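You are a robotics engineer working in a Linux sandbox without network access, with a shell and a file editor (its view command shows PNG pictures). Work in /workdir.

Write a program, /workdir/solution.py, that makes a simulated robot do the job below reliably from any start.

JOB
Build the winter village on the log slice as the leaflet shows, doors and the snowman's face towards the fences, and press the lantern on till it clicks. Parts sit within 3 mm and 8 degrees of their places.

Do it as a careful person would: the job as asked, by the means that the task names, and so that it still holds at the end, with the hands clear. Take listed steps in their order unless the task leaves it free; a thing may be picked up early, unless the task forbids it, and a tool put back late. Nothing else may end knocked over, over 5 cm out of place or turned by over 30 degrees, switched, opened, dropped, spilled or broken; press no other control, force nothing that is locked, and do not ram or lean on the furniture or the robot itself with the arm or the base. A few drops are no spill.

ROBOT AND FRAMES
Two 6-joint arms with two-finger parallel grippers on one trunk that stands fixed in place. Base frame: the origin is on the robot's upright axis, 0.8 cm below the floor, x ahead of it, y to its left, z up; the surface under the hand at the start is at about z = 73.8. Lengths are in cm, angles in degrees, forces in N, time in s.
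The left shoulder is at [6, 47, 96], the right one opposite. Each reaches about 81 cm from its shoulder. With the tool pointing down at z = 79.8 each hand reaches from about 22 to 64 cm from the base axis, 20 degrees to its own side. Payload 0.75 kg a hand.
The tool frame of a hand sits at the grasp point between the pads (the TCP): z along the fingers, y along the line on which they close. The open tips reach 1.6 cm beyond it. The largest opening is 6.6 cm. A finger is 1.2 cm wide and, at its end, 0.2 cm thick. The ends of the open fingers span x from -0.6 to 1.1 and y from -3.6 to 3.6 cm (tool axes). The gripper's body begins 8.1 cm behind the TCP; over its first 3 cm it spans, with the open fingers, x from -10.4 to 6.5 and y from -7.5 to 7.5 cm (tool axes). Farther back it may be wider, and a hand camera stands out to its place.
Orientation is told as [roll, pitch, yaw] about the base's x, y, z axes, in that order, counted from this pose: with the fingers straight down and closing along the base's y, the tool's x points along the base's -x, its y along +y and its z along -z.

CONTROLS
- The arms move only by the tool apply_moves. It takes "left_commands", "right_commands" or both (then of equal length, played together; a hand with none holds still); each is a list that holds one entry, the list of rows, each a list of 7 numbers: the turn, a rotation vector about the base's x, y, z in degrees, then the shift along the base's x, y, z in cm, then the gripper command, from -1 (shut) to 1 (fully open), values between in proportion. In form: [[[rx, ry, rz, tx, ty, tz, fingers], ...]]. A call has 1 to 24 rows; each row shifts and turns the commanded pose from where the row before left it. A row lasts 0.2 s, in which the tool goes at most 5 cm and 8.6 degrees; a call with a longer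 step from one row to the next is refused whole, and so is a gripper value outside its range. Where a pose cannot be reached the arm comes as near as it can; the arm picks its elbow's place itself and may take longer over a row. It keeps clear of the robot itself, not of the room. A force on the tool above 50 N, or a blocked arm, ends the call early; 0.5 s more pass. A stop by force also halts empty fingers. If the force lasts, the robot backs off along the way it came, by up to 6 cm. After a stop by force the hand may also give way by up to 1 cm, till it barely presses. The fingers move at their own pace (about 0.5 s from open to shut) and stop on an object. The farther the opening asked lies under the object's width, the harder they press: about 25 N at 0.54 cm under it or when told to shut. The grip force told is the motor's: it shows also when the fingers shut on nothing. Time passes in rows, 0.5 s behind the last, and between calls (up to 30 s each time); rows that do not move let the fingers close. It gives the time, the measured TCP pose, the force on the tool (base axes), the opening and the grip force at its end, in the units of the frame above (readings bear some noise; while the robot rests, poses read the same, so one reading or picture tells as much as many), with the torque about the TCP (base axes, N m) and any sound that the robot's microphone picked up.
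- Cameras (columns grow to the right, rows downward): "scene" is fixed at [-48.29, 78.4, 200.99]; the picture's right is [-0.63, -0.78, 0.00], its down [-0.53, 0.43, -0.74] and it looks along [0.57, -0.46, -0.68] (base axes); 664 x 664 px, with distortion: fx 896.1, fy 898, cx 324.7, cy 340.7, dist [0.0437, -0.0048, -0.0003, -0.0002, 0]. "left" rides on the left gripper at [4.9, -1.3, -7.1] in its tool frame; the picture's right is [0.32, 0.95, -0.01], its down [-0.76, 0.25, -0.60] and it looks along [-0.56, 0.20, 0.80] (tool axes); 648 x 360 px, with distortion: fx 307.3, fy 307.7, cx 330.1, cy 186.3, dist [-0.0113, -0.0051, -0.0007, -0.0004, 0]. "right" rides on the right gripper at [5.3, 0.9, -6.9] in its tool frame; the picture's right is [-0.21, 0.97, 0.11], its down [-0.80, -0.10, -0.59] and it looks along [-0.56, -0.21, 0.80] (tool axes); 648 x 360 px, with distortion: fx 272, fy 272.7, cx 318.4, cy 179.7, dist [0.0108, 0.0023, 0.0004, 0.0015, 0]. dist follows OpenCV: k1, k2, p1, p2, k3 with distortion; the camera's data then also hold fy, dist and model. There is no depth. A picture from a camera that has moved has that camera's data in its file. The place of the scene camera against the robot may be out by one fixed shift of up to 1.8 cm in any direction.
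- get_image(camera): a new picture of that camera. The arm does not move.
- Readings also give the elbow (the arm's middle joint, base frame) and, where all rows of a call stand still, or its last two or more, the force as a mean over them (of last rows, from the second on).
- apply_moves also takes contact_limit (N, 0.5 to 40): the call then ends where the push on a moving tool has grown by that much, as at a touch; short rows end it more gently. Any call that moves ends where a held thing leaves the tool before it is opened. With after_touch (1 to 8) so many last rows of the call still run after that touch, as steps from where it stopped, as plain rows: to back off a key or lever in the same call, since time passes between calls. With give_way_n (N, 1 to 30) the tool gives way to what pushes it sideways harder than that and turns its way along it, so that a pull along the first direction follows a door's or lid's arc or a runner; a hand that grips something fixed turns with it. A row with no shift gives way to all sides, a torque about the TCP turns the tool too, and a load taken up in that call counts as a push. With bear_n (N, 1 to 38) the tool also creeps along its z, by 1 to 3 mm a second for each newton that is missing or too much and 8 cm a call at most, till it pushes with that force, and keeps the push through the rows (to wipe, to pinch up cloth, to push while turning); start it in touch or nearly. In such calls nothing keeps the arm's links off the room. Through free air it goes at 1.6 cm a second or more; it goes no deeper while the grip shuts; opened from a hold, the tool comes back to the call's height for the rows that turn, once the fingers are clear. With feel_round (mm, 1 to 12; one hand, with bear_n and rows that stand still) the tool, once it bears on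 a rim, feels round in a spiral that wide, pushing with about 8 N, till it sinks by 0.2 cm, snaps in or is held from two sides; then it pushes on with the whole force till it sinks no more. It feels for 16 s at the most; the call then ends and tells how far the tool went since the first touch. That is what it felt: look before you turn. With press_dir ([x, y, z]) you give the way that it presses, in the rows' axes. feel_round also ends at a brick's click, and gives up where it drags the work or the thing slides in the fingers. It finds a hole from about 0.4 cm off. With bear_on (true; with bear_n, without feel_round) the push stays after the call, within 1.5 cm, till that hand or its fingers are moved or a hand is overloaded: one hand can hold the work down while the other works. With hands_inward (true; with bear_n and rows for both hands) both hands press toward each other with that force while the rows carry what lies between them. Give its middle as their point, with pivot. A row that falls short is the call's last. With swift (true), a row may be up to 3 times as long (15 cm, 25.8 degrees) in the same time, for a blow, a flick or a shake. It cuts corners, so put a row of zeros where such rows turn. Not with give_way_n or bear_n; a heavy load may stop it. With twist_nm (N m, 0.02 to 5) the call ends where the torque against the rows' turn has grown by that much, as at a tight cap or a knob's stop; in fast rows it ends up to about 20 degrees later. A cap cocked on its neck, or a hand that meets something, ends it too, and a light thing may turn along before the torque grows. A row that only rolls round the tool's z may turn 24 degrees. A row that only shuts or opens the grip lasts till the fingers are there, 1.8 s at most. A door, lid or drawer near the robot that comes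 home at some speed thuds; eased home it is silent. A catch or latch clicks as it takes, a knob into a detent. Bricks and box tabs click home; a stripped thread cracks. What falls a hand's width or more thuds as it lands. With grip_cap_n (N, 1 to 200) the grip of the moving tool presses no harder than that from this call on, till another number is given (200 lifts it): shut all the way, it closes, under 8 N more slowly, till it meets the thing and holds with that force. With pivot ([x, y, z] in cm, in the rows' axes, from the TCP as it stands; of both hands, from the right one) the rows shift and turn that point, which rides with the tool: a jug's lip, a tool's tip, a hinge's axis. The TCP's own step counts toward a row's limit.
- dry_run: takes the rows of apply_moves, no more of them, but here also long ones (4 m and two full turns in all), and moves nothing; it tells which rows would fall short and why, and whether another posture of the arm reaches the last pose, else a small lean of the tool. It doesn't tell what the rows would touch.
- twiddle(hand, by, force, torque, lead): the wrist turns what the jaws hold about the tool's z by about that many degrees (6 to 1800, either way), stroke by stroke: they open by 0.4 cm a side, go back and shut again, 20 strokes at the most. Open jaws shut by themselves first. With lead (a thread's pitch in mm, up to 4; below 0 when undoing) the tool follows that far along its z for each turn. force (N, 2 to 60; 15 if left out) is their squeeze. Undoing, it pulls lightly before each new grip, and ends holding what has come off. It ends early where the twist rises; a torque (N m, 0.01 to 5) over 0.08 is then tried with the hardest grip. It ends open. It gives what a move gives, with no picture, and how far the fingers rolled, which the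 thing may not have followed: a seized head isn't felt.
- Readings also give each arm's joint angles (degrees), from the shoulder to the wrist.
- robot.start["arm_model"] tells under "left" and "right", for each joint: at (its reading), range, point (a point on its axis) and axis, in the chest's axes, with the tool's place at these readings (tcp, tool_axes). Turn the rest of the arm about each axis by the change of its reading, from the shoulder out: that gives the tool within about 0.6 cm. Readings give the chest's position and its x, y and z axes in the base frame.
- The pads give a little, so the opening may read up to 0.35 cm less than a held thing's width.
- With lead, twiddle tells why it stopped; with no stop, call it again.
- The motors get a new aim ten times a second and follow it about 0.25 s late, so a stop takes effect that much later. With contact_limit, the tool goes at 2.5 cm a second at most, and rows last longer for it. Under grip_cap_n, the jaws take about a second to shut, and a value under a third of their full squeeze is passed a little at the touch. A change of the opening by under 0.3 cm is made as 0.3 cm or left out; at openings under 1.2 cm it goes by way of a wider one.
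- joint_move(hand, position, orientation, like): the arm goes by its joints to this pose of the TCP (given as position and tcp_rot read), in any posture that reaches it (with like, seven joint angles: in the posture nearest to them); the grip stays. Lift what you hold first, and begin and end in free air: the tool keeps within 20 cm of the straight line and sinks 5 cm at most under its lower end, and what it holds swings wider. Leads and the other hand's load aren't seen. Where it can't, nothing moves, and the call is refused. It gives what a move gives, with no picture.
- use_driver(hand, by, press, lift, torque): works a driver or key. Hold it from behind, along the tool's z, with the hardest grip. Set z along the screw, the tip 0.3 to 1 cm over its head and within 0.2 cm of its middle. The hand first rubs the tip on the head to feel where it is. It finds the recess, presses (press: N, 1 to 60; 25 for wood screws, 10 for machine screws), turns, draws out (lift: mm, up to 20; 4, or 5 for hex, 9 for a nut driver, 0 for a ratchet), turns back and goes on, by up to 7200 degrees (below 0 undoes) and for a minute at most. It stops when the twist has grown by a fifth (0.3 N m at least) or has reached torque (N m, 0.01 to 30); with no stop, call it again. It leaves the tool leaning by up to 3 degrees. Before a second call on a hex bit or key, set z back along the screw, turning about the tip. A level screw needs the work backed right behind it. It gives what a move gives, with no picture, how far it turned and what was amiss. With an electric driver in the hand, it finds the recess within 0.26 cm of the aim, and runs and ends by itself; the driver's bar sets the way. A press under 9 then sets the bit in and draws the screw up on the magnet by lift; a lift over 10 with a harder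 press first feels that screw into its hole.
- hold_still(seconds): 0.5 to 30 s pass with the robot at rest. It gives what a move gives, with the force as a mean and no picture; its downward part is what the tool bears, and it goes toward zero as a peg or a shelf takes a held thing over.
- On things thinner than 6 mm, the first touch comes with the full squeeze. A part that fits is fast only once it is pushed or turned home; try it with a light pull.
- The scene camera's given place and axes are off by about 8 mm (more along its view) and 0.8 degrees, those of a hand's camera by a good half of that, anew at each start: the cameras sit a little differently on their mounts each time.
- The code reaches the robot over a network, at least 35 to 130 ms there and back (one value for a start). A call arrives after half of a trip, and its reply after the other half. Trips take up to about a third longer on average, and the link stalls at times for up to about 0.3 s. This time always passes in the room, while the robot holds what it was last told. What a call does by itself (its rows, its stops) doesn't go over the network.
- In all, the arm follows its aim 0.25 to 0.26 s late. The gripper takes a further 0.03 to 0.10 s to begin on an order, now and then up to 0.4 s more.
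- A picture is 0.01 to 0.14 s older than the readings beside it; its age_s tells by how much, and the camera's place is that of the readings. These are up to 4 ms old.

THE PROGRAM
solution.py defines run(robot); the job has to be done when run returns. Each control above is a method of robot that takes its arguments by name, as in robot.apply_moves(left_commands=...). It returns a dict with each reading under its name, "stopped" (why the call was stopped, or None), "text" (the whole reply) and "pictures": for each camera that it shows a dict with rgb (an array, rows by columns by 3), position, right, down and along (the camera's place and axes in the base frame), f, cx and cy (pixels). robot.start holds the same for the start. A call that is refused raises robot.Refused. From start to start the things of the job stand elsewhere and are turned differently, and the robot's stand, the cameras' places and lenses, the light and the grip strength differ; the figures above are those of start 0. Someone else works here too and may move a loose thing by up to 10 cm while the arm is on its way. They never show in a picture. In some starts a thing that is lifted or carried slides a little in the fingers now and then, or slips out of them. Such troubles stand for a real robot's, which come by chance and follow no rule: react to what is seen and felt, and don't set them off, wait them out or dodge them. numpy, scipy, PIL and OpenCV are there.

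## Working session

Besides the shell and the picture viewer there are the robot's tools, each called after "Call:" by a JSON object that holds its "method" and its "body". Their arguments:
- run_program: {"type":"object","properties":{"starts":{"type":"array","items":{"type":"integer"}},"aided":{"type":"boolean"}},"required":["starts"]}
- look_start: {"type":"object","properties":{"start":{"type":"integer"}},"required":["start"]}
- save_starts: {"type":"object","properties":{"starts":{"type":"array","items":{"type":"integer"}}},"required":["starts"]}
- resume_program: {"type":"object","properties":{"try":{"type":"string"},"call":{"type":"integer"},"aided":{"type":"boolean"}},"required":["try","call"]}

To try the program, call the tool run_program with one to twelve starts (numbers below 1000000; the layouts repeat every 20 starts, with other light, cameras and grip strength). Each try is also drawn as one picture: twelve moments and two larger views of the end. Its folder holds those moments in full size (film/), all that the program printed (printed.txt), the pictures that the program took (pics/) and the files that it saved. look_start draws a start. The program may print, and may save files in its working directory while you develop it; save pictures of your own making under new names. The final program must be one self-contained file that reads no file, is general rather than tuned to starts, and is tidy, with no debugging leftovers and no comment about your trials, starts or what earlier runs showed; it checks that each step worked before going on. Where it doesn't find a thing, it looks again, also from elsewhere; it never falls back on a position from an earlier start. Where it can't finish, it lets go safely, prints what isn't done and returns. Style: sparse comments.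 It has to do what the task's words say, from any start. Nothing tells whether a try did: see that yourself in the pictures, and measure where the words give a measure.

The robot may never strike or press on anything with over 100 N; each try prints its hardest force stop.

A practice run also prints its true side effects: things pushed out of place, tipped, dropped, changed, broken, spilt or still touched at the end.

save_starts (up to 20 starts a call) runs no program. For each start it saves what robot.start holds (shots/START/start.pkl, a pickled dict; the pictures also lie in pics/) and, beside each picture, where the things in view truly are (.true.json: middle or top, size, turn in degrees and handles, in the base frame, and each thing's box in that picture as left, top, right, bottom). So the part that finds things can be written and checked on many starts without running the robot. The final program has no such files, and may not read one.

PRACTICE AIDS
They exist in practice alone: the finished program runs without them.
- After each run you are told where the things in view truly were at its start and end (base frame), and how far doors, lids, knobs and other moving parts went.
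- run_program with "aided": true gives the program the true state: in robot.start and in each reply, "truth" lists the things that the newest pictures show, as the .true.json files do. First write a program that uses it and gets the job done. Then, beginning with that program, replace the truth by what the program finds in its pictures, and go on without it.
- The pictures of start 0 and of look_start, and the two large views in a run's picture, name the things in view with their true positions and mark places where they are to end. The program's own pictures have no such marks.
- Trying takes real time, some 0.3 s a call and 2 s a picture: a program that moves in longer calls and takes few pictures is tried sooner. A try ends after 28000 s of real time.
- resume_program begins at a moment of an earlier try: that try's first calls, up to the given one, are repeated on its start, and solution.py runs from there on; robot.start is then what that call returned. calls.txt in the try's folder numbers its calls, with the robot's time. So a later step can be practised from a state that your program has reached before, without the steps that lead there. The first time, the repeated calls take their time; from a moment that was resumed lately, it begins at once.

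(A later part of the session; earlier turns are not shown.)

```bash
cd /workdir && cat dev/src/50_survey.py dev/src/55_plan.py
```

```text
# ---------------------------------------------------------------- looking for parts

@functools.cache
def rests(name):
    """The attitudes in which a part can lie on a level spot, upright first, each at many headings."""
    shape, kind = SHAPES[name], KINDS[name]
    planes = ConvexHull(shape.corners).equations
    centre = shape.skin[:, 2].mean() * UP
    heights = -planes @ np.r_[centre, 1]
    feet = centre + heights[:, None] * planes[:, :3]
    steady = np.max(feet @ planes[:, :3].T + planes[:, 3], 1) < 1e-3
    alike = np.eye(4)[None] if kind.round and kind.mark else kind.turns
    downs, found = [-UP, UP], [turn(2, np.arange(0, 360 / len(kind.turns), 22.5) * DEG)]
    if name == 'hat':
        found.append(raised(turn(0, np.pi), shape.high[2])[None])
    for index in sorted(np.flatnonzero(steady), key=heights.__getitem__):
        down = planes[index, :3]
        if np.max(carried(alike, down[None]) @ np.transpose(downs)) < 0.9:
            downs.append(down)
            tipped = motion([*unit(np.cross(down, -UP)) * np.arccos(-down[2]), 0, 0, heights[index]]) @ shift(-centre)
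            found.append(turn(2, np.arange(0, 360, 22.5) * DEG) @ tipped)
    return found


def colour_code(site, views):
    for view in views:
        view.encode(site.slice, site.mat)
        view.tables = view.arm.tables
    return views


def look_over_mat(site):
    views = []
    for arm in site.arms[::-1]:
        side = -np.sign(arm.shoulder[1])
        for x, y, *wish in [(27, 8, 24, -110, 0), (27, -8, 22, -120, 10), (31, -10, 22, -45, 20), (27, 8, 22, -45, 20),
                            (27, 0, 28, 0, -15), (27, 8, 22, 30, 20), (27, -8, 22, 30, 20), (14, -11, 22, 45, -15),
                            (14, -11, 22, 130, 5), (31, -10, 22, 120, 10), (27, 8, 24, 110, 0)]:
            views.append(site.look_at(arm, carried(site.mat, np.array([[side * x, y, 2]]))[0], *wish))
    return colour_code(site, [view for view in views if view])


def look_around(site, target, wishes):
    """Views of a spot from the arm that is at work, or else from the nearer one."""
    arm = min(site.arms, key=lambda arm: length(target - arm.shoulder) - 12 * (arm is site.busy))
    return colour_code(site, [view for view in (site.look_at(arm, target, *wish) for wish in wishes) if view])


def face_front(site, part, views):
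    """Turns a part's pose to where its door or nose is seen. False if that is not clear."""
    if not part.kind.mark:
        return True
    first, last, aside, colours = part.kind.mark
    points = np.linspace(first, last, 5) + np.array([0, -aside, aside])[:, None, None] * [1, 0, 0]
    totals, counts = np.full(len(part.kind.turns), 0.4), np.full(len(part.kind.turns), 2.0)
    for view in (site.hiding(view, part) for view in views):
        for index, T in enumerate(part.pose @ part.kind.turns):
            eye = carried(inverse(T), view.pose[None, :3, 3])[0]
            pixels = view.pixels(carried(T, points))
            seen = sample(view.clear, pixels).all(0) & ~part.shape.hides(eye, points[0])
            seen &= length(pixels[1] - pixels[2]) > 6
            if part.kind.round or unit(eye - first)[1] < -0.2:
                tone = np.log(sample(view.smooth, pixels) + 15) @ colours
                totals[index] += np.clip(tone[0] - tone[1:].max(0), -0.1, 0.7)[seen].sum()
                counts[index] += seen.sum()
    scores = totals / counts
    best = part.kind.turns[scores.argmax()]
    part.pose = part.pose @ best
    lead = scores.max() - scores[abs(wrap(heading(part.kind.turns) - heading(best))) > 40 * DEG].max()
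    note('   front', part.name, 'lead', lead, scores.max())
    return lead > 0.15


def likeliest(site, name, views, spots, lying):
    """The best pose of a part on one of the spots, and its score against a sure one."""
    others = Relief([hull for part in site.parts for hull in part.hulls()])
    spots = spots[others.height(spots, 0.8) == 0]
    spots[:, 2] = Relief(site.ground()).height(spots)
    found = [(0, None)]
    for attitudes in rests(name)[:None if lying else 1]:
        found += candidates(views, SHAPES[name], spots, attitudes)
    if name == 'lamp post':
        found += candidates(views, SHAPES[name], spots + RECESS * UP, rests(name)[0])
    score, T = max(found, key=lambda candidate: candidate[0])
    return T, score / KINDS[name].sure


ALL_ROUND = [(17, -110, 5), (17, -40, 20), (20, 0, -15), (17, 40, 20), (17, 115, 5)]


def search_near(site, name, middle, span):
    """Looks closely round a spot. Gives the part if it is there."""
    views = look_around(site, middle, [(distance + span / 2, yaw, lean) for distance, yaw, lean in ALL_ROUND])
    if not views:
        return None
    steps = np.arange(-span, span, 0.7)
    T, score = likeliest(site, name, views, middle + grid(steps, steps, [0]), True)
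    note('  search', name, span, score, T is not None and (T[:3, 3], T[2, 2]))
    if score < 0.4:
        return None
    part = Part(name, T)
    if span > 4 and (score < 1 or length(part.middle - middle) > 8 or T[2, 2] < 0.9 or not face_front(site, part, views)):
        return search_near(site, name, part.middle, 4)
    face_front(site, part, views)
    part.pose = fit(views, part.shape.edges, part.pose, firmness(.3 if T[2, 2] > .9 else 5, 10, .3, .1), [3, 2, 2])[0]
    return part if score > 0.7 else None


def search_mat(site, name, views):
    """Finds a part anywhere on or beside the mat."""
    spots = carried(site.mat, grid(np.arange(-48, 48, .7), np.arange(-24, 20, .7), [0]))
    for lying in (False, True, True):
        T, score = likeliest(site, name, views, spots, lying)
        note('  found', name, score, T is not None and T[:3, 3])
        if T is None:
            continue
        part = Part(name, T)
        if score > 1 and not lying and face_front(site, part, best_views(views, part.middle, 12)):
            return part
        spots = spots[length(spots[:, :2] - part.middle[:2]) > 3]
        part = search_near(site, name, part.middle, 4)
        if part:
            return part
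    return None


def survey(site):
    views = look_over_mat(site)
    site.mat = find_mat(views[::2], site.slice)
    colour_code(site, views)
    for arm in site.arms:
        arm.tables[None] = paint_table([view for view in views if view.arm is arm])
    for name in sorted((place.name for place in site.places), key=list(KINDS).index):
        part = search_mat(site, name, views) or search_mat(site, name, look_over_mat(site))
        if part:
            site.parts.append(part)


def track(site, part, views, prior):
    """Fits a part near its known pose. False if it is not there."""
    views = [site.hiding(view, part) for view in views]
    starts = [part.pose, slide_to_edges(views, part.shape, part.pose, 0.4)]
    T, _, met = max((fit(views, part.shape.edges, start, prior, [5, 3, 2, 2], part.pose) for start in starts),
                    key=lambda found: found[2])
    score = judge(views[-1:], part.shape, T) / part.kind.sure
    note('   track', part.name, 'met %.2f score %.2f' % (met, score), change(part.pose, T) / ([DEG] * 3 + [.1] * 3))
    if score > 0.5:
        part.pose = T
    return score > 0.5


def find_again(site, part):
    """Looks for a part that is not where it was, in ever wider circles."""
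    site.parts.remove(part)
    middle = np.r_[part.middle[:2], site.slice[2, 3]]
    found = search_near(site, part.name, middle, 16) or search_mat(site, part.name, look_over_mat(site))
    if found is None:
        raise Unfinished(f'the {part.name} cannot be found')
    part.pose = found.pose
    site.parts.append(part)


# ---------------------------------------------------------------- planning

@functools.cache
def own_costs(name):
    """Cost of each grasp of a part as such; the hand must not meet the part anywhere else."""
    shape, kind = SHAPES[name], KINDS[name]
    costs = np.zeros(kind.grasps.shape[:3]) + kind.costs[:, None]
    for hold, width in enumerate(kind.widths):
        points = hand_points(width)
        distance = shape.distance(carried(kind.grasps[0, hold], points)) - np.where(points[:, 2] < -5, 0.4, -0.15)
        costs[:, hold, distance.min(-1) < 0] = 0 if name == 'snowman head' else np.inf
    if name == 'snowman head':
        beside_nose = abs(kind.turns[:, 0, 0])
        costs += np.where(beside_nose > 0.75, np.inf, 2 * beside_nose ** 2)[:, None, None]
    return costs


def grasp_costs(arm, relief, name, pose):
    """Cost of each grasp by which an arm might hold a part at a pose: by turn, grip and lean."""
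    kind = KINDS[name]
    tools = pose @ kind.grasps
    slant = np.arccos(np.clip(-tools[..., 2, 2], -1, 1))
    costs = own_costs(name) + (slant / (22 * DEG)) ** 2 + np.maximum(tools[..., 2, 0], 0)
    costs[(slant > 72 * DEG) | (abs(tools[..., 2, 1]) > 0.16)] = np.inf
    for hold, span in enumerate(kind.spans):
        usable = np.isfinite(costs[:, hold])
        T = tools[:, hold][usable]
        usable[usable] = arm.reaches(T) & arm.reaches(raised(T, 7))
        costs[:, hold][~usable] = np.inf
        T = tools[:, hold][usable]
        points = carried(T, hand_points(min(span + 1.4, WIDEST)))
        sight = carried(T, np.linspace(TIP, arm.mount()[:3, 3], 9)[2:])
        q = arm.joints_for(T)
        tight = np.maximum(1 - np.minimum(q - JOINT_LOW, JOINT_HIGH - q) / (20 * DEG), 0)
        costs[:, hold][usable] += (np.where(relief.gap(points, 0.2) < 0.03, np.inf, 0) + 3 * (relief.gap(points, 0.6) < 0.03)
                                   + (relief.gap(points, 1.4) < 0.03) + 2 * (relief.gap(sight, 0.6) < 0) + 2 * np.sum(tight ** 2, 1))
    return costs


def entries(arm, place, pose):
    """The ways in which a part may slide into its place, each with the tilt that lowers its leading corner."""
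    kind = KINDS[place.name]
    outward = unit((pose[:3, 3] - arm.shoulder) @ pose[:3, :2])
    if kind.round:
        ways = turn(2, np.array([30, -60, 120, -150]) * DEG)[:, :2, :2] @ outward
        tilts = ways * 4 * DEG * (place.base is None)
    else:
        ways = grid([place.side] if place.side else [-1, 1], [-1, 1])
        ways = ways[np.argsort(-ways @ outward)]
        tilts = ways * np.clip(0.15 / kind.joint, 3 * DEG, 6 * DEG)
    return [(np.r_[way, 0], np.r_[-tilt[1], tilt[0], 0]) for way, tilt in zip(ways, tilts)]


def entry_costs(arm, relief, place, S):
    """Cost of each grasp for each of the entries."""
    pose, depth = place.pose(S), KINDS[place.name].depth
    tilted = [grasp_costs(arm, relief, place.name, pose @ motion([*tilt, 0, 0, depth])) + 0.7 * rank
              for rank, (_, tilt) in enumerate(entries(arm, place, pose))]
    return (grasp_costs(arm, relief, place.name, pose) + tilted) / 2


def free_spots(site, relief, part, place):
    """Level spots, clear of other things, on the way from a part to its place."""
    spots = carried(site.mat, grid(np.arange(-35, 35.1, 0.5), np.arange(-13, 13.1, 0.5), [0]))
    spots[:, 2] = Relief(site.ground()).height(spots)
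    edges = Relief(list(carried(site.slice, SLICE_POINTS)[:, None]) + [site.post_hole])
    room = np.sum([relief.height(spots, margin) < spots[:, 2] + 0.1 for margin in (3.8, 5, 6.4)], 0)
    free = (room > 0) & (edges.height(spots, 2.2) == 0)
    detour = length(spots - part.middle) + length(spots - place.pose(site.slice)[:3, 3]) - 8 * room
    return spots[free][peaks(spots[free], -detour[free], 7, 7)]


Move = collections.namedtuple('Move', 'cost arm grasp grip turned rest entries')


def plan(site, part, place):
    """The first move of the cheapest way to its place; where need be, the part rests in between."""
    kind, relief = part.kind, site.relief(part)

    def costs_at(pose):
        return np.array([grasp_costs(arm, relief, part.name, pose) for arm in site.arms])

    def best_turn(costs):
        return costs if kind.mark else costs.min(-3, keepdims=True)

    start = costs_at(part.pose)
    by_entry = np.array([entry_costs(arm, relief, place, site.slice) for arm in site.arms])
    stops, costs, onward = [None], [by_entry.min(1)], np.zeros(1)
    upright = part.pose[2, 2] > 0.9
    if not upright or np.min(start + best_turn(costs[0])) > 9:
        attitudes = np.concatenate([turn(2, np.arange(0, 360 if kind.mark else 360 / len(kind.turns), 30) * DEG)]
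                                   + [headings[::2] for headings in rests(part.name)[1:] if not upright])
        stops += [shift(spot) @ attitude for spot in free_spots(site, relief, part, place) for attitude in attitudes]
        costs += [costs_at(pose) for pose in stops[1:]]
        ends = best_turn(np.array(costs)).reshape(len(stops), -1)
        onward = np.r_[0, np.full(len(stops) - 1, np.inf)]
        for _ in range(3):
            onward[1:] = 5 + np.min(ends[1:] + np.min(ends + onward[:, None], 0), 1)
        onward[0] = 0 if upright else 15
    totals = start + best_turn(np.array(costs)) + onward[:, None, None, None, None]
    stop, arm, side, hold, lean = np.unravel_index(totals.argmin(), totals.shape)
    last = side if kind.mark else costs[stop][arm, :, hold, lean].argmin()
    ways, ranks = entries(site.arms[arm], place, place.pose(site.slice)), by_entry[arm, :, last, hold, lean]
    ways = [ways[index] for index in np.argsort(ranks) if ranks[index] < ranks.min() + 4]
    return Move(totals.min(), site.arms[arm], kind.grasps[side, hold, lean], hold, kind.turns[last - side], stops[stop], ways)
```

```bash
cd /workdir && cat dev/src/60_handle.py dev/rec.py dev/u1.py dev/t_plan.py
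```

```text
# ---------------------------------------------------------------- handling

def withdraw(arm, part, opening):
    """Opens the fingers and lifts them clear of the part."""
    arm.set_fingers(min(opening, WIDEST))
    arm.load = None
    arm.go(raised(arm.tool, 1), raised(arm.tool, max(part.top + 3 - arm.tool[2, 3], 2)), pace=1.5)


def still_holds(arm):
    if arm.reply['stopped']:
        arm.set_fingers(0)
    arm.load.pose = arm.tool @ arm.hold
    return arm.width > 0.2


def fit_hold(arm, view):
    """Follows how the held part sits in the fingers; it may have slid or swung between them."""
    shape, view = arm.load.shape, view.from_tool()
    firm = np.diag(np.array([.6 * DEG, .6 * DEG, .8 * DEG, .03, .04, .02]) ** -2)
    loose = np.diag(np.array([2 * DEG, 10 * DEG, 2 * DEG, .3, .06, .3]) ** -2)
    hold = fit(arm.held_views[-3:] + [view], shape.edges, arm.hold, firm, [4, 3, 2], arm.first_hold)[0]
    met = fit([view], shape.edges, hold, firm, [2])[2]
    slid, _, slid_met = fit([view], shape.edges, hold, loose, [12, 8, 6, 4, 3, 2])
    note('   hold met %.2f slid %.2f' % (met, slid_met), change(arm.first_hold, hold) / ([DEG] * 3 + [.1] * 3), change(hold, slid) / ([DEG] * 3 + [.1] * 3))
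    if slid_met > met + 0.12:
        note('  SLID')
        arm.first_hold, arm.held_views, hold = slid, [], slid
    arm.held_views.append(view)
    arm.hold = hold
    arm.load.pose = arm.tool @ hold


def pick(site, part, move):
    arm, kind = move.arm, part.kind
    arm.opening = min(kind.spans[move.grip] + 1.8, WIDEST)
    grasp = move.grasp
    above = max(part.top + 3 - (part.pose @ grasp)[2, 3], 5)
    site.travel(arm, raised(part.pose @ grasp, above))
    views = []
    for height in (2, 0.05, None):
        views += colour_code(site, [arm.look()])
        before = part.pose
        if not track(site, part, views, firmness(.3, 3, .15, .05)):
            withdraw(arm, part, arm.opening)
            return False
        if kind.round:
            grasp = turn(2, -heading(inverse(before) @ part.pose)) @ grasp
        if height:
            arm.go(raised(part.pose @ grasp, height + 0.5), raised(part.pose @ grasp, height), pace=1.2, rest=1)
    miss = change(arm.tool, part.pose @ grasp)[3:]
    if length(miss) > 0.17:
        arm.go(part.pose @ grasp, rest=1)
    hold = inverse(arm.tool) @ part.pose
    arm.set_fingers(0, 4)
    note('  gripped', arm.width, 'miss', miss * 10, change(arm.tool, part.pose @ grasp)[3:] * 10)
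    if abs(arm.width + 0.1 - kind.widths[move.grip]) > 0.45:
        withdraw(arm, part, kind.spans[move.grip] + 1.8)
        return False
    # the pads centre the part and square it up
    off = change(np.eye(4), shift(-TIP) @ hold @ grasp @ shift(TIP)) * [0, 1, kind.round, 1, 0, 1]
    arm.hold = arm.first_hold = shift(TIP) @ motion(off) @ shift(-TIP) @ inverse(grasp)
    arm.load, arm.held_views = part, []
    arm.go(raised(arm.tool, 1.2), pace=0.6) and arm.go(raised(arm.tool, 2.5), pace=1.3)
    if still_holds(arm):
        fit_hold(arm, arm.look())
    return still_holds(arm)


def set_down(site, move):
    """Rests the held part on a free spot."""
    arm, pose = move.arm, move.rest @ move.turned
    site.travel(arm, raised(pose, 2.5) @ inverse(arm.hold))
    for height in (0.6, -0.1):
        if not still_holds(arm):
            return False
        fit_hold(arm, arm.look())
        arm.go(raised(pose, height) @ inverse(arm.hold), pace=0.4, rest=1, touching=height < 0)
    return still_holds(arm)


def insert(site, place, move, attempt):
    """One try at putting the held part home: a corner first, sideways to the walls, then down."""
    arm, kind = move.arm, move.arm.load.kind
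    way, tilt = move.entries[attempt // 2 % len(move.entries)]
    inset = 0.16 + 0.03 * min(attempt, 3) if tilt.any() else 0

    def aim(height, back, tilted=1):
        near = motion([*tilted * tilt, *(kind.depth + height) * UP - back * way])
        return place.pose(site.slice) @ near @ move.turned @ inverse(arm.hold)

    def offset():
        return (inverse(place.pose(site.slice)) @ arm.tool @ arm.hold)[:3, 3] - kind.depth * UP

    if attempt == 0:
        site.travel(arm, aim(4, inset + 0.6))
    else:
        arm.go(raised(arm.tool, 1.2), aim(3, inset + 0.5), pace=1)
    views = []
    for height, back in ((1.5, 0.25), (0.5, 0.04), (None, 0)):
        if not still_holds(arm):
            return False
        views += colour_code(site, [arm.look()])
        fit_hold(arm, views[-1])
        views[-1] = views[-1].without(arm.load.hulls())
        site.track_slice(views[-2:])
        if height:
            arm.go(aim(height, inset + back), pace=0.6, rest=1)
    note('  at mouth', (offset() + inset * way) * 10, 'way', way[:2], change(aim(0, 0), arm.tool)[:3] / DEG)
    arm.go(aim(-0.1, inset), aim(-0.15, -inset), aim(-0.45, -inset), pace=0.12, rest=1, touching=True)
    note('  slid in', offset() * 10, arm.force)
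    if offset()[2] > -0.25:
        circle = [aim(-0.4, -inset / 2) @ arm.hold @ motion([0, 0, 0.025 * np.sin(1.5 * a), *0.2 * turn(2, a)[:2, 0], 0]) @ inverse(arm.hold)
                  for a in np.arange(1, 13) * np.pi / 4]
        arm.go(*circle, aim(-0.45, 0), pace=0.5, rest=1, touching=True)
        note('  wiggled', offset() * 10, arm.force)
    if offset()[2] > -0.25 or not still_holds(arm):
        return False
    arm.go(aim(-kind.depth - 0.25, 0, 0), pace=0.4, rest=1, touching=True)
    note('  down', (offset() + kind.depth * UP) * 10, arm.force)
    return still_holds(arm) and offset()[2] < 0.22 - kind.depth


def press_home(site, arm, place):
    """Presses the held lantern straight down, harder step by step, till it clicks."""
    goal = place.pose(site.slice)
    for step in range(14):
        rates = change(arm.tool @ arm.hold, arm.tool_at(arm.q + 1e-4 * np.eye(6)) @ arm.hold).T * 1e4
        miss = np.r_[np.cross((arm.tool @ arm.hold)[:3, 2], UP), goal[:2, 3] - (arm.tool @ arm.hold)[:2, 3], 0]
        push = -0.35 * rates[5] * [1, 1, 1, 1, 1, 0] / (rates[5] @ rates[5])
        arm.lean_on(push + 0.6 * np.linalg.solve(rates, miss))
        note('  press', (inverse(goal) @ arm.tool @ arm.hold)[:3, 3] * 10, miss[:2] / DEG, arm.force, arm.width)
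        if 'click' in arm.reply['text'] or arm.reply['stopped']:
            break
    return 'click' in arm.reply['text']


def sits(site, place, part):
    """Whether the part's known pose is that of its place."""
    miss = inverse(place.pose(site.slice)) @ part.pose
    period = 2 * np.pi / (1 if part.kind.mark else len(part.kind.turns))
    turned = 0 if part.kind.round and not part.kind.mark else abs(wrap(heading(miss), period))
    note('  sits', part.name, miss[:3, 3] * 10, 'tilt', np.arccos(min(miss[2, 2], 1)) / DEG, 'turned', turned / DEG)
    return length(miss[:3, 3]) < 0.22 and miss[2, 2] > np.cos(5 * DEG) and turned < 6 * DEG


def check(site, part):
    """Looks at a part that was just put down."""
    views = look_around(site, part.middle, [(17, -35, 15), (17, 45, 15)])
    site.track_slice(views)
    if not track(site, part, views, firmness(2, 5, .15, .15)):
        find_again(site, part)


def assemble(site, place):
    loose = [part for part in site.parts if part.name == place.name and all(part is not other.part for other in site.places)]
    if not loose:
        raise Unfinished(f'no {place.name} was found')
    part = min(loose, key=lambda part: length(part.middle - place.pose(site.slice)[:3, 3]))
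    for _ in range(4):
        move = plan(site, part, place)
        arm = move.arm
        note('PLAN', part.name, arm.name, 'cost', move.cost, 'grip', move.grip, 'lean', np.arcsin(-move.grasp[2, 0]) / DEG, 'rest' if move.rest is not None else '')
        if not np.isfinite(move.cost):
            raise Unfinished(f'the {part.name} cannot be brought to its place')
        done = False
        if pick(site, part, move):
            if move.rest is not None:
                done = set_down(site, move)
            for attempt in range(5 * (move.rest is None)):
                done = insert(site, place, move, attempt)
                if place.name == 'lantern' and still_holds(arm) and (inverse(place.pose(site.slice)) @ part.pose)[2, 3] < 0.55:
                    done = press_home(site, arm, place)
                if done or not still_holds(arm):
                    note(' RESULT', part.name, done, 'attempt', attempt)
                    break
        if arm.load:
            withdraw(arm, part, part.kind.spans[move.grip] + 1.2)
        if done:
            check(site, part)
        else:
            find_again(site, part)
        if sits(site, place, part):
            place.part = part
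            return
    raise Unfinished(f'the {part.name} does not go into its place')


def run(robot):
    site = Site(robot)
    calibrate(site)
    survey(site)
    site.post_hole = next(part.hulls()[0] for part in site.parts if part.name == 'lamp post')
    for place in site.places:
        try:
            if place.base is None or place.base.part:
                assemble(site, place)
        except Unfinished as reason:
            note('UNFINISHED', reason)
    site.park(site.busy)
    print('not done:', [place.name for place in site.places if not place.part])


import pickle as _pickle, time as _time, os as _os
cv2.setNumThreads(1)
class Recorder:
    def __init__(s, robot):
        s.r = robot; s.start = robot.start; s.Refused = robot.Refused; s.n = 0; s.truth = {}
        s.f = open('log.pkl', 'wb'); _pickle.dump(('start', {}, robot.start), s.f); s.t = 0
    def __getattr__(s, name):
        def call(**k):
            try:
                o = getattr(s.r, name)(**k)
            except s.Refused as e:
                _pickle.dump((name, k, str(e)), s.f); s.n += 1; note('REFUSED', e); raise
            _pickle.dump((name, k, o), s.f); s.f.flush(); s.n += 1; s.t = o.get('time_s', s.t); s.last = o
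            extra = [l for l in o['text'].split('\n') if not l.startswith(('left_', 'right_', 'time_s', 'chest', 'taken')) and 'allow a turn' not in l and 'stops so far' not in l]
            if extra: note('  SAYS', ' | '.join(extra))
            return o
        return call
_R = None; _N = None
def note(*a):
    global _N
    if _N is None: _N = open('notes.txt', 'w')
    with np.printoptions(precision=2, suppress=True, linewidth=200):
        print('%4d %5.0f %4.0f' % (_R.n, _R.t, _time.process_time()), *[('%.2f' % x if isinstance(x, (float, np.floating)) else x) for x in a], file=_N, flush=True)
_run = run
def run(robot):
    global _R
    _R = Recorder(robot)
    try:
        _run(_R)
    except Exception:
        import traceback; note(traceback.format_exc()); print('CRASH')
import pickle, numpy as np, cv2, glob, json, sys, time
np.set_printoptions(precision=2,suppress=True,linewidth=190)
def loadlog(run):
    out=[]
    with open(f'/workdir/runs/{run}/log.pkl','rb') as f:
        while True:
            try: out.append(pickle.load(f))
            except Exception: break
    return out
def mont(ims,n,fn='/workdir/tmp/a.jpg'):
    ims=[np.uint8(np.clip(i,0,255)) for i in ims]
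    while len(ims)%n: ims.append(np.zeros_like(ims[0]))
    cv2.imwrite(fn,np.vstack([np.hstack(ims[i:i+n]) for i in range(0,len(ims),n)])[...,::-1],[cv2.IMWRITE_JPEG_QUALITY,92])
def loadall(fn):
    out=[]
    with open(fn,'rb') as f:
        while True:
            try: out.append(pickle.load(f))
            except Exception: break
    return out
def asview(d):
    v=View.__new__(View); v.__dict__.update(d); v.clear=v.frame.copy(); v.K=np.array([[v.focal[0],0,v.middle[0]],[0,v.focal[1],v.middle[1]],[0,0,1]]); v.smooth=cv2.GaussianBlur(np.float32(v.rgb),(0,0),.7); return v
def crop(v,c,half,size=320,gamma=.8):
    p=v.pixels(c); h=half*v.focal[0]/((c-v.pose[:3,3])@v.pose[:3,2]); k=size/2/h
    A=np.array([[-k,0,size/2+k*p[0]],[0,-k,size/2+k*p[1]]])
    return cv2.warpAffine(np.uint8(255*(v.rgb/255.)**gamma),A,(size,size),flags=cv2.INTER_CUBIC),A
for f in sorted(glob.glob('/workdir/dev/src/*.py')): exec(compile(open(f).read(),f,'exec'))
NAMES={'white church':'church','white tower':'tower','red cottage':'cottage','blue church roof':'blue roof','brown cottage roof':'brown roof','blue spire':'spire','tall green fir':'fir','small teal spruce':'spruce','snowman body':'snowman body','snowman head':'snowman head','top hat':'hat','lamp post':'lamp post','short picket fence':'fence','yellow lantern':'lantern'}
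def overlay(v,sh,T,size=300,zoom=1.1,draw=True,gamma=.8):
    H=sh.corners[:,2].max(); im,A=crop(v,carried(T,np.array([[0,0,H/2]]))[0],length(sh.corners-[0,0,H/2]).max()*zoom,size,gamma)
    if draw:
        for q in v.pixels(sh.edges(v,T)[0])@A[:,:2].T+A[:,2]: cv2.circle(im,tuple(np.rint(q).astype(int).tolist()),0,(255,0,255))
    return im
def loadset(run):
    S,parts,V=pickle.load(open(f'tmp/set_{run}.pkl','rb')); V=[asview(d) for d in V]
    for v in V: v.encode(S)
    for f in {v.focal[0] for v in V}:
        U=[v for v in V if v.focal[0]==f]; tb=paint_table(U)
        for v in U: v.table=tb
    return S,parts,V
def note(*a): print(*a)
class R: pass
def truth_of(s):
    out=[]
    for f in glob.glob(f'shots/{s%20}/pics/*.true.json'):
        j=json.load(open(f))
        for t in (j if isinstance(j,list) else j['things']):
            if not any(u['name']==t['name'] and length(np.subtract(u['centre'],t['centre']))<1 for u in out): out.append(t)
    return out
def loadviews(run):
    S,V=pickle.load(open(f'runs/{run}/views.pkl','rb')); V=[asview(d) for d in V]; s=int(run.split('start')[1])
    r=R(); r.start=pickle.load(open(f'shots/{s%20}/start.pkl','rb')); site=Site.__new__(Site); site.arms=[Arm(r,n) for n in('left','right')]; site.slice=S; site.parts=[]
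    for v in V: v.arm=site.arms[v.arm=='right']
    site.views=V; site.mat=find_mat(V[::2],S); colour_code(site,V)
    tr=truth_of(s); lg=tr[0]; G=S@inverse(shift([*lg['centre'][:2],lg['foot_top_z'][1]])@turn(2,lg['yaw']*DEG))
    parts=[(NAMES[t['name']],G@shift([*t['centre'][:2],t['foot_top_z'][0]])@turn(2,t['yaw']*DEG)@shift([0,.36*('head' in t['name']),0])) for t in tr if t['name'] in NAMES]
    return site,parts,V
exec(open('dev/u1.py').read())
def mksite(s):
    r=R(); r.start=pickle.load(open(f'shots/{s}/start.pkl','rb')); site=Site(r); tr=truth_of(s); lg=tr[0]; S=shift([*lg['centre'][:2],lg['foot_top_z'][1]])@turn(2,lg['yaw']*DEG)
    site.mat=S@inverse(site.slice)@site.mat; site.slice=S
    site.parts=[Part(NAMES[t['name']],shift([*t['centre'][:2],t['foot_top_z'][0]])@turn(2,t['yaw']*DEG)) for t in tr if t['name'] in NAMES]
    def free(n,x,y):
        g=carried(site.mat,grid(np.arange(x-6,x+7),np.arange(y-3,y+4),[0])); rl=Relief(site.ground()+[h for p in site.parts for h in p.hulls()])
        for m in (4,3,2,1):
            ok=rl.height(g,m)<site.mat[2,3]+.1
            if ok.any(): site.parts.append(Part(n,shift(g[ok][len(g[ok])//2])@turn(2,s))); return
    if not any(p.name=='lantern' for p in site.parts): free('lantern',13,-12)
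    if sum(p.name=='fence' for p in site.parts)<2: free('fence',25,-11)
    site.post_hole=next(p.hulls()[0] for p in site.parts if p.name=='lamp post')
    return site
if __name__=='__main__':
  for n in KINDS: print(n,[int(np.degrees(np.arccos(a[0][2,2]))) for a in rests(n)],end='; ')
  print()
  for s in map(int,sys.argv[1:]):
    site=mksite(s); out=[]; t0=time.time()
    for place in site.places:
        loose=[p for p in site.parts if p.name==place.name and all(p is not o.part for o in site.places)]
        if not loose: out.append('??'); continue
        part=min(loose,key=lambda p:length(p.middle-place.pose(site.slice)[:3,3])); m=plan(site,part,place)
        if m.cost>5: out.append('%s:%s%d/%d%s=%.0f'%(place.name[-6:].replace(' ',''),m.arm.name[0].upper(),m.grip,round(np.arcsin(-m.grasp[2,0])/DEG),'*' if m.rest is not None else '',m.cost))
        part.pose=place.pose(site.slice); place.part=part
    print(s,'%.0fs'%(time.time()-t0),*out)
```

```bash
cd /workdir && cat dev/src/*.py dev/rec.py > solution.py && python3 -c "import solution" && ls runs | tail -5 && df -h /workdir | tail -1
```

```text
009_start1
009_start13
009_start14
009_start18
009_start9
/dev/vda        252G  3.7G   78G   5% /
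```

Call:
{"method": "run_program", "body": {"starts": [0,2,6], "aided": true}}

```text
start 0: the program ran to its end; ended at 1854 s after 1017 calls; force stops 0; side effects: none; picture: runs/010_start0/film.png
truly, at the start (base frame, cm): log slice middle [45.0, 4.1, 76.2], turned -90.0 degrees; white church middle [52.8, 28.5, 77.6], turned -97.0 degrees; white tower middle [26.9, 35.1, 79.6], turned 19.0 degrees; red cottage middle [61.3, -14.9, 77.3], turned 89.0 degrees; blue church roof middle [45.4, 26.7, 76.5], turned -110.0 degrees; brown cottage roof middle [52.2, -19.9, 76.5], turned 169.0 degrees; blue spire middle [40.5, 36.0, 77.5], turned -153.0 degrees; tall green fir middle [34.6, 34.2, 79.4], turned -120.0 degrees; tall green fir middle [62.6, -25.9, 79.4], turned -157.0 degrees; small teal spruce middle [48.4, 41.0, 78.4], turned 92.0 degrees; small teal spruce middle [55.8, -27.1, 78.4], turned -3.0 degrees; snowman body middle [46.1, -28.8, 77.4], turned -55.0 degrees; snowman head middle [45.1, -22.5, 76.6], turned 110.0 degrees; top hat middle [41.1, -34.2, 75.9], turned -105.0 degrees; lamp post middle [35.8, 26.8, 77.5], turned -38.0 degrees; short picket fence middle [30.8, 21.2, 77.1], turned -75.0 degrees
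truly, at the end (base frame, cm): log slice middle [46.2, 2.0, 76.2], turned -85.0 degrees; white church middle [52.2, 2.1, 79.2], turned -85.0 degrees; white tower middle [51.8, 6.5, 81.2], turned -85.0 degrees; red cottage middle [47.6, -8.4, 78.9], turned -85.0 degrees; blue church roof middle [45.4, 26.7, 76.5], turned -110.0 degrees; brown cottage roof middle [47.6, -8.4, 81.9], turned 95.0 degrees; blue spire middle [51.8, 6.5, 87.5], turned 82.0 degrees; tall green fir middle [34.6, 34.2, 79.4], turned -120.0 degrees; tall green fir middle [62.7, -26.0, 79.4], turned -157.0 degrees; small teal spruce middle [48.4, 41.0, 78.4], turned 92.0 degrees; small teal spruce middle [55.8, -27.1, 78.4], turned -3.0 degrees; snowman body middle [44.7, -1.7, 79.0], turned -112.0 degrees; snowman head middle [44.8, -2.0, 82.1], turned 34.0 degrees; top hat middle [41.1, -34.2, 75.9], turned -105.0 degrees; lamp post middle [35.8, 26.8, 77.5], turned -38.0 degrees; short picket fence middle [38.2, -1.5, 78.7], turned 95.0 degrees
not done: ['fence', 'fence', 'church', 'blue roof', 'snowman head', 'hat', 'lamp post', 'lantern', 'fir', 'fir', 'spruce', 'spruce']

start 2: the program ran to its end; ended at 1348 s after 824 calls; force stops 0; side effects: none; picture: runs/010_start2/film.png
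truly, at the start (base frame, cm): log slice middle [44.1, 12.2, 75.2], turned -86.0 degrees; white church middle [58.2, 31.2, 76.6], turned 6.0 degrees; white tower middle [34.9, 41.7, 78.6], turned -20.0 degrees; red cottage middle [54.3, -15.0, 76.3], turned -120.0 degrees; blue church roof middle [48.5, 34.1, 75.5], turned -50.0 degrees; brown cottage roof middle [45.5, -16.1, 75.5], turned 76.0 degrees; blue spire middle [45.7, -25.4, 76.5], turned -5.0 degrees; tall green fir middle [39.3, 44.5, 78.4], turned -158.0 degrees; tall green fir middle [54.8, -23.5, 78.4], turned 104.0 degrees; small teal spruce middle [58.8, 40.4, 77.4], turned -131.0 degrees; small teal spruce middle [48.5, 44.2, 77.4], turned -6.0 degrees; snowman body middle [38.8, -21.2, 76.4], turned -92.0 degrees; snowman head middle [36.5, -15.6, 75.6], turned -55.0 degrees; top hat middle [32.1, -21.3, 74.9], turned 74.0 degrees; lamp post middle [40.8, 34.8, 76.5], turned 46.0 degrees; short picket fence middle [33.0, 33.8, 76.1], turned 150.0 degrees
truly, at the end (base frame, cm): log slice middle [44.1, 12.0, 75.2], turned -86.0 degrees; white tower middle [49.8, 16.5, 80.2], turned -86.0 degrees; red cottage middle [45.4, 1.6, 77.9], turned -86.0 degrees; blue church roof middle [50.1, 12.1, 81.5], turned 94.0 degrees; blue spire middle [49.8, 16.5, 86.5], turned -107.0 degrees; tall green fir middle [39.3, 44.4, 78.4], turned -158.0 degrees; small teal spruce middle [58.8, 40.4, 77.4], turned -131.0 degrees; small teal spruce middle [48.5, 44.2, 77.4], turned -6.0 degrees; snowman body middle [42.6, 8.3, 78.0], turned 130.0 degrees; snowman head middle [36.6, -15.6, 75.6], turned -52.0 degrees; top hat middle [32.1, -21.3, 74.9], turned 74.0 degrees
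not done: ['snowman head', 'hat', 'lantern', 'fir', 'fir', 'spruce', 'spruce']

start 6: the program ran to its end; ended at 1717 s after 986 calls; force stops 0; side effects: none; picture: runs/010_start6/film.png
truly, at the start (base frame, cm): log slice middle [45.5, -2.6, 76.2], turned -80.0 degrees; white church middle [60.0, 21.6, 77.5], turned 14.0 degrees; white tower middle [46.1, -33.2, 79.6], turned 174.0 degrees; red cottage middle [56.0, -22.3, 77.2], turned 97.0 degrees; blue church roof middle [50.7, 23.8, 76.5], turned 29.0 degrees; brown cottage roof middle [46.0, -26.1, 76.5], turned 142.0 degrees; blue spire middle [58.6, 32.7, 77.5], turned 0.0 degrees; tall green fir middle [44.5, 30.4, 79.4], turned 110.0 degrees; tall green fir middle [55.6, -37.1, 79.4], turned 26.0 degrees; small teal spruce middle [50.9, 34.8, 78.4], turned 174.0 degrees; small teal spruce middle [38.5, 32.3, 78.4], turned -61.0 degrees; snowman body middle [38.8, -33.2, 77.3], turned -139.0 degrees; snowman head middle [39.1, -25.8, 76.5], turned 84.0 degrees; top hat middle [29.7, -32.4, 75.9], turned 24.0 degrees; lamp post middle [43.4, 24.5, 77.5], turned 158.0 degrees; short picket fence middle [37.7, 21.2, 77.1], turned 77.0 degrees
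truly, at the end (base frame, cm): log slice middle [47.9, -1.4, 76.2], turned -78.0 degrees; white church middle [53.9, -0.6, 79.1], turned -78.0 degrees; white tower middle [46.5, -1.5, 82.0], turned -30.0 degrees; red cottage middle [46.5, -15.0, 79.6], turned -120.0 degrees; blue church roof middle [53.9, -0.6, 82.5], turned 101.0 degrees; brown cottage roof middle [46.1, -26.1, 76.5], turned 142.0 degrees; blue spire middle [58.7, 32.7, 77.5], turned 0.0 degrees; tall green fir middle [44.6, 30.5, 79.4], turned 110.0 degrees; tall green fir middle [55.7, -37.1, 79.4], turned 26.0 degrees; small teal spruce middle [50.9, 34.9, 78.4], turned 174.0 degrees; small teal spruce middle [38.5, 32.3, 78.4], turned -61.0 degrees; snowman body middle [38.9, -33.1, 77.3], turned -139.0 degrees; snowman head middle [39.2, -25.7, 76.5], turned 84.0 degrees; lamp post middle [43.4, 24.6, 77.5], turned 158.0 degrees; short picket fence middle [42.0, -5.6, 77.7], turned 99.0 degrees; short picket fence middle [38.8, -5.7, 79.5], turned 100.0 degrees
not done: ['fence', 'fence', 'cottage', 'tower', 'brown roof', 'blue roof', 'spire', 'snowman body', 'snowman head', 'hat', 'lamp post', 'lantern', 'fir', 'fir', 'spruce', 'spruce']
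```

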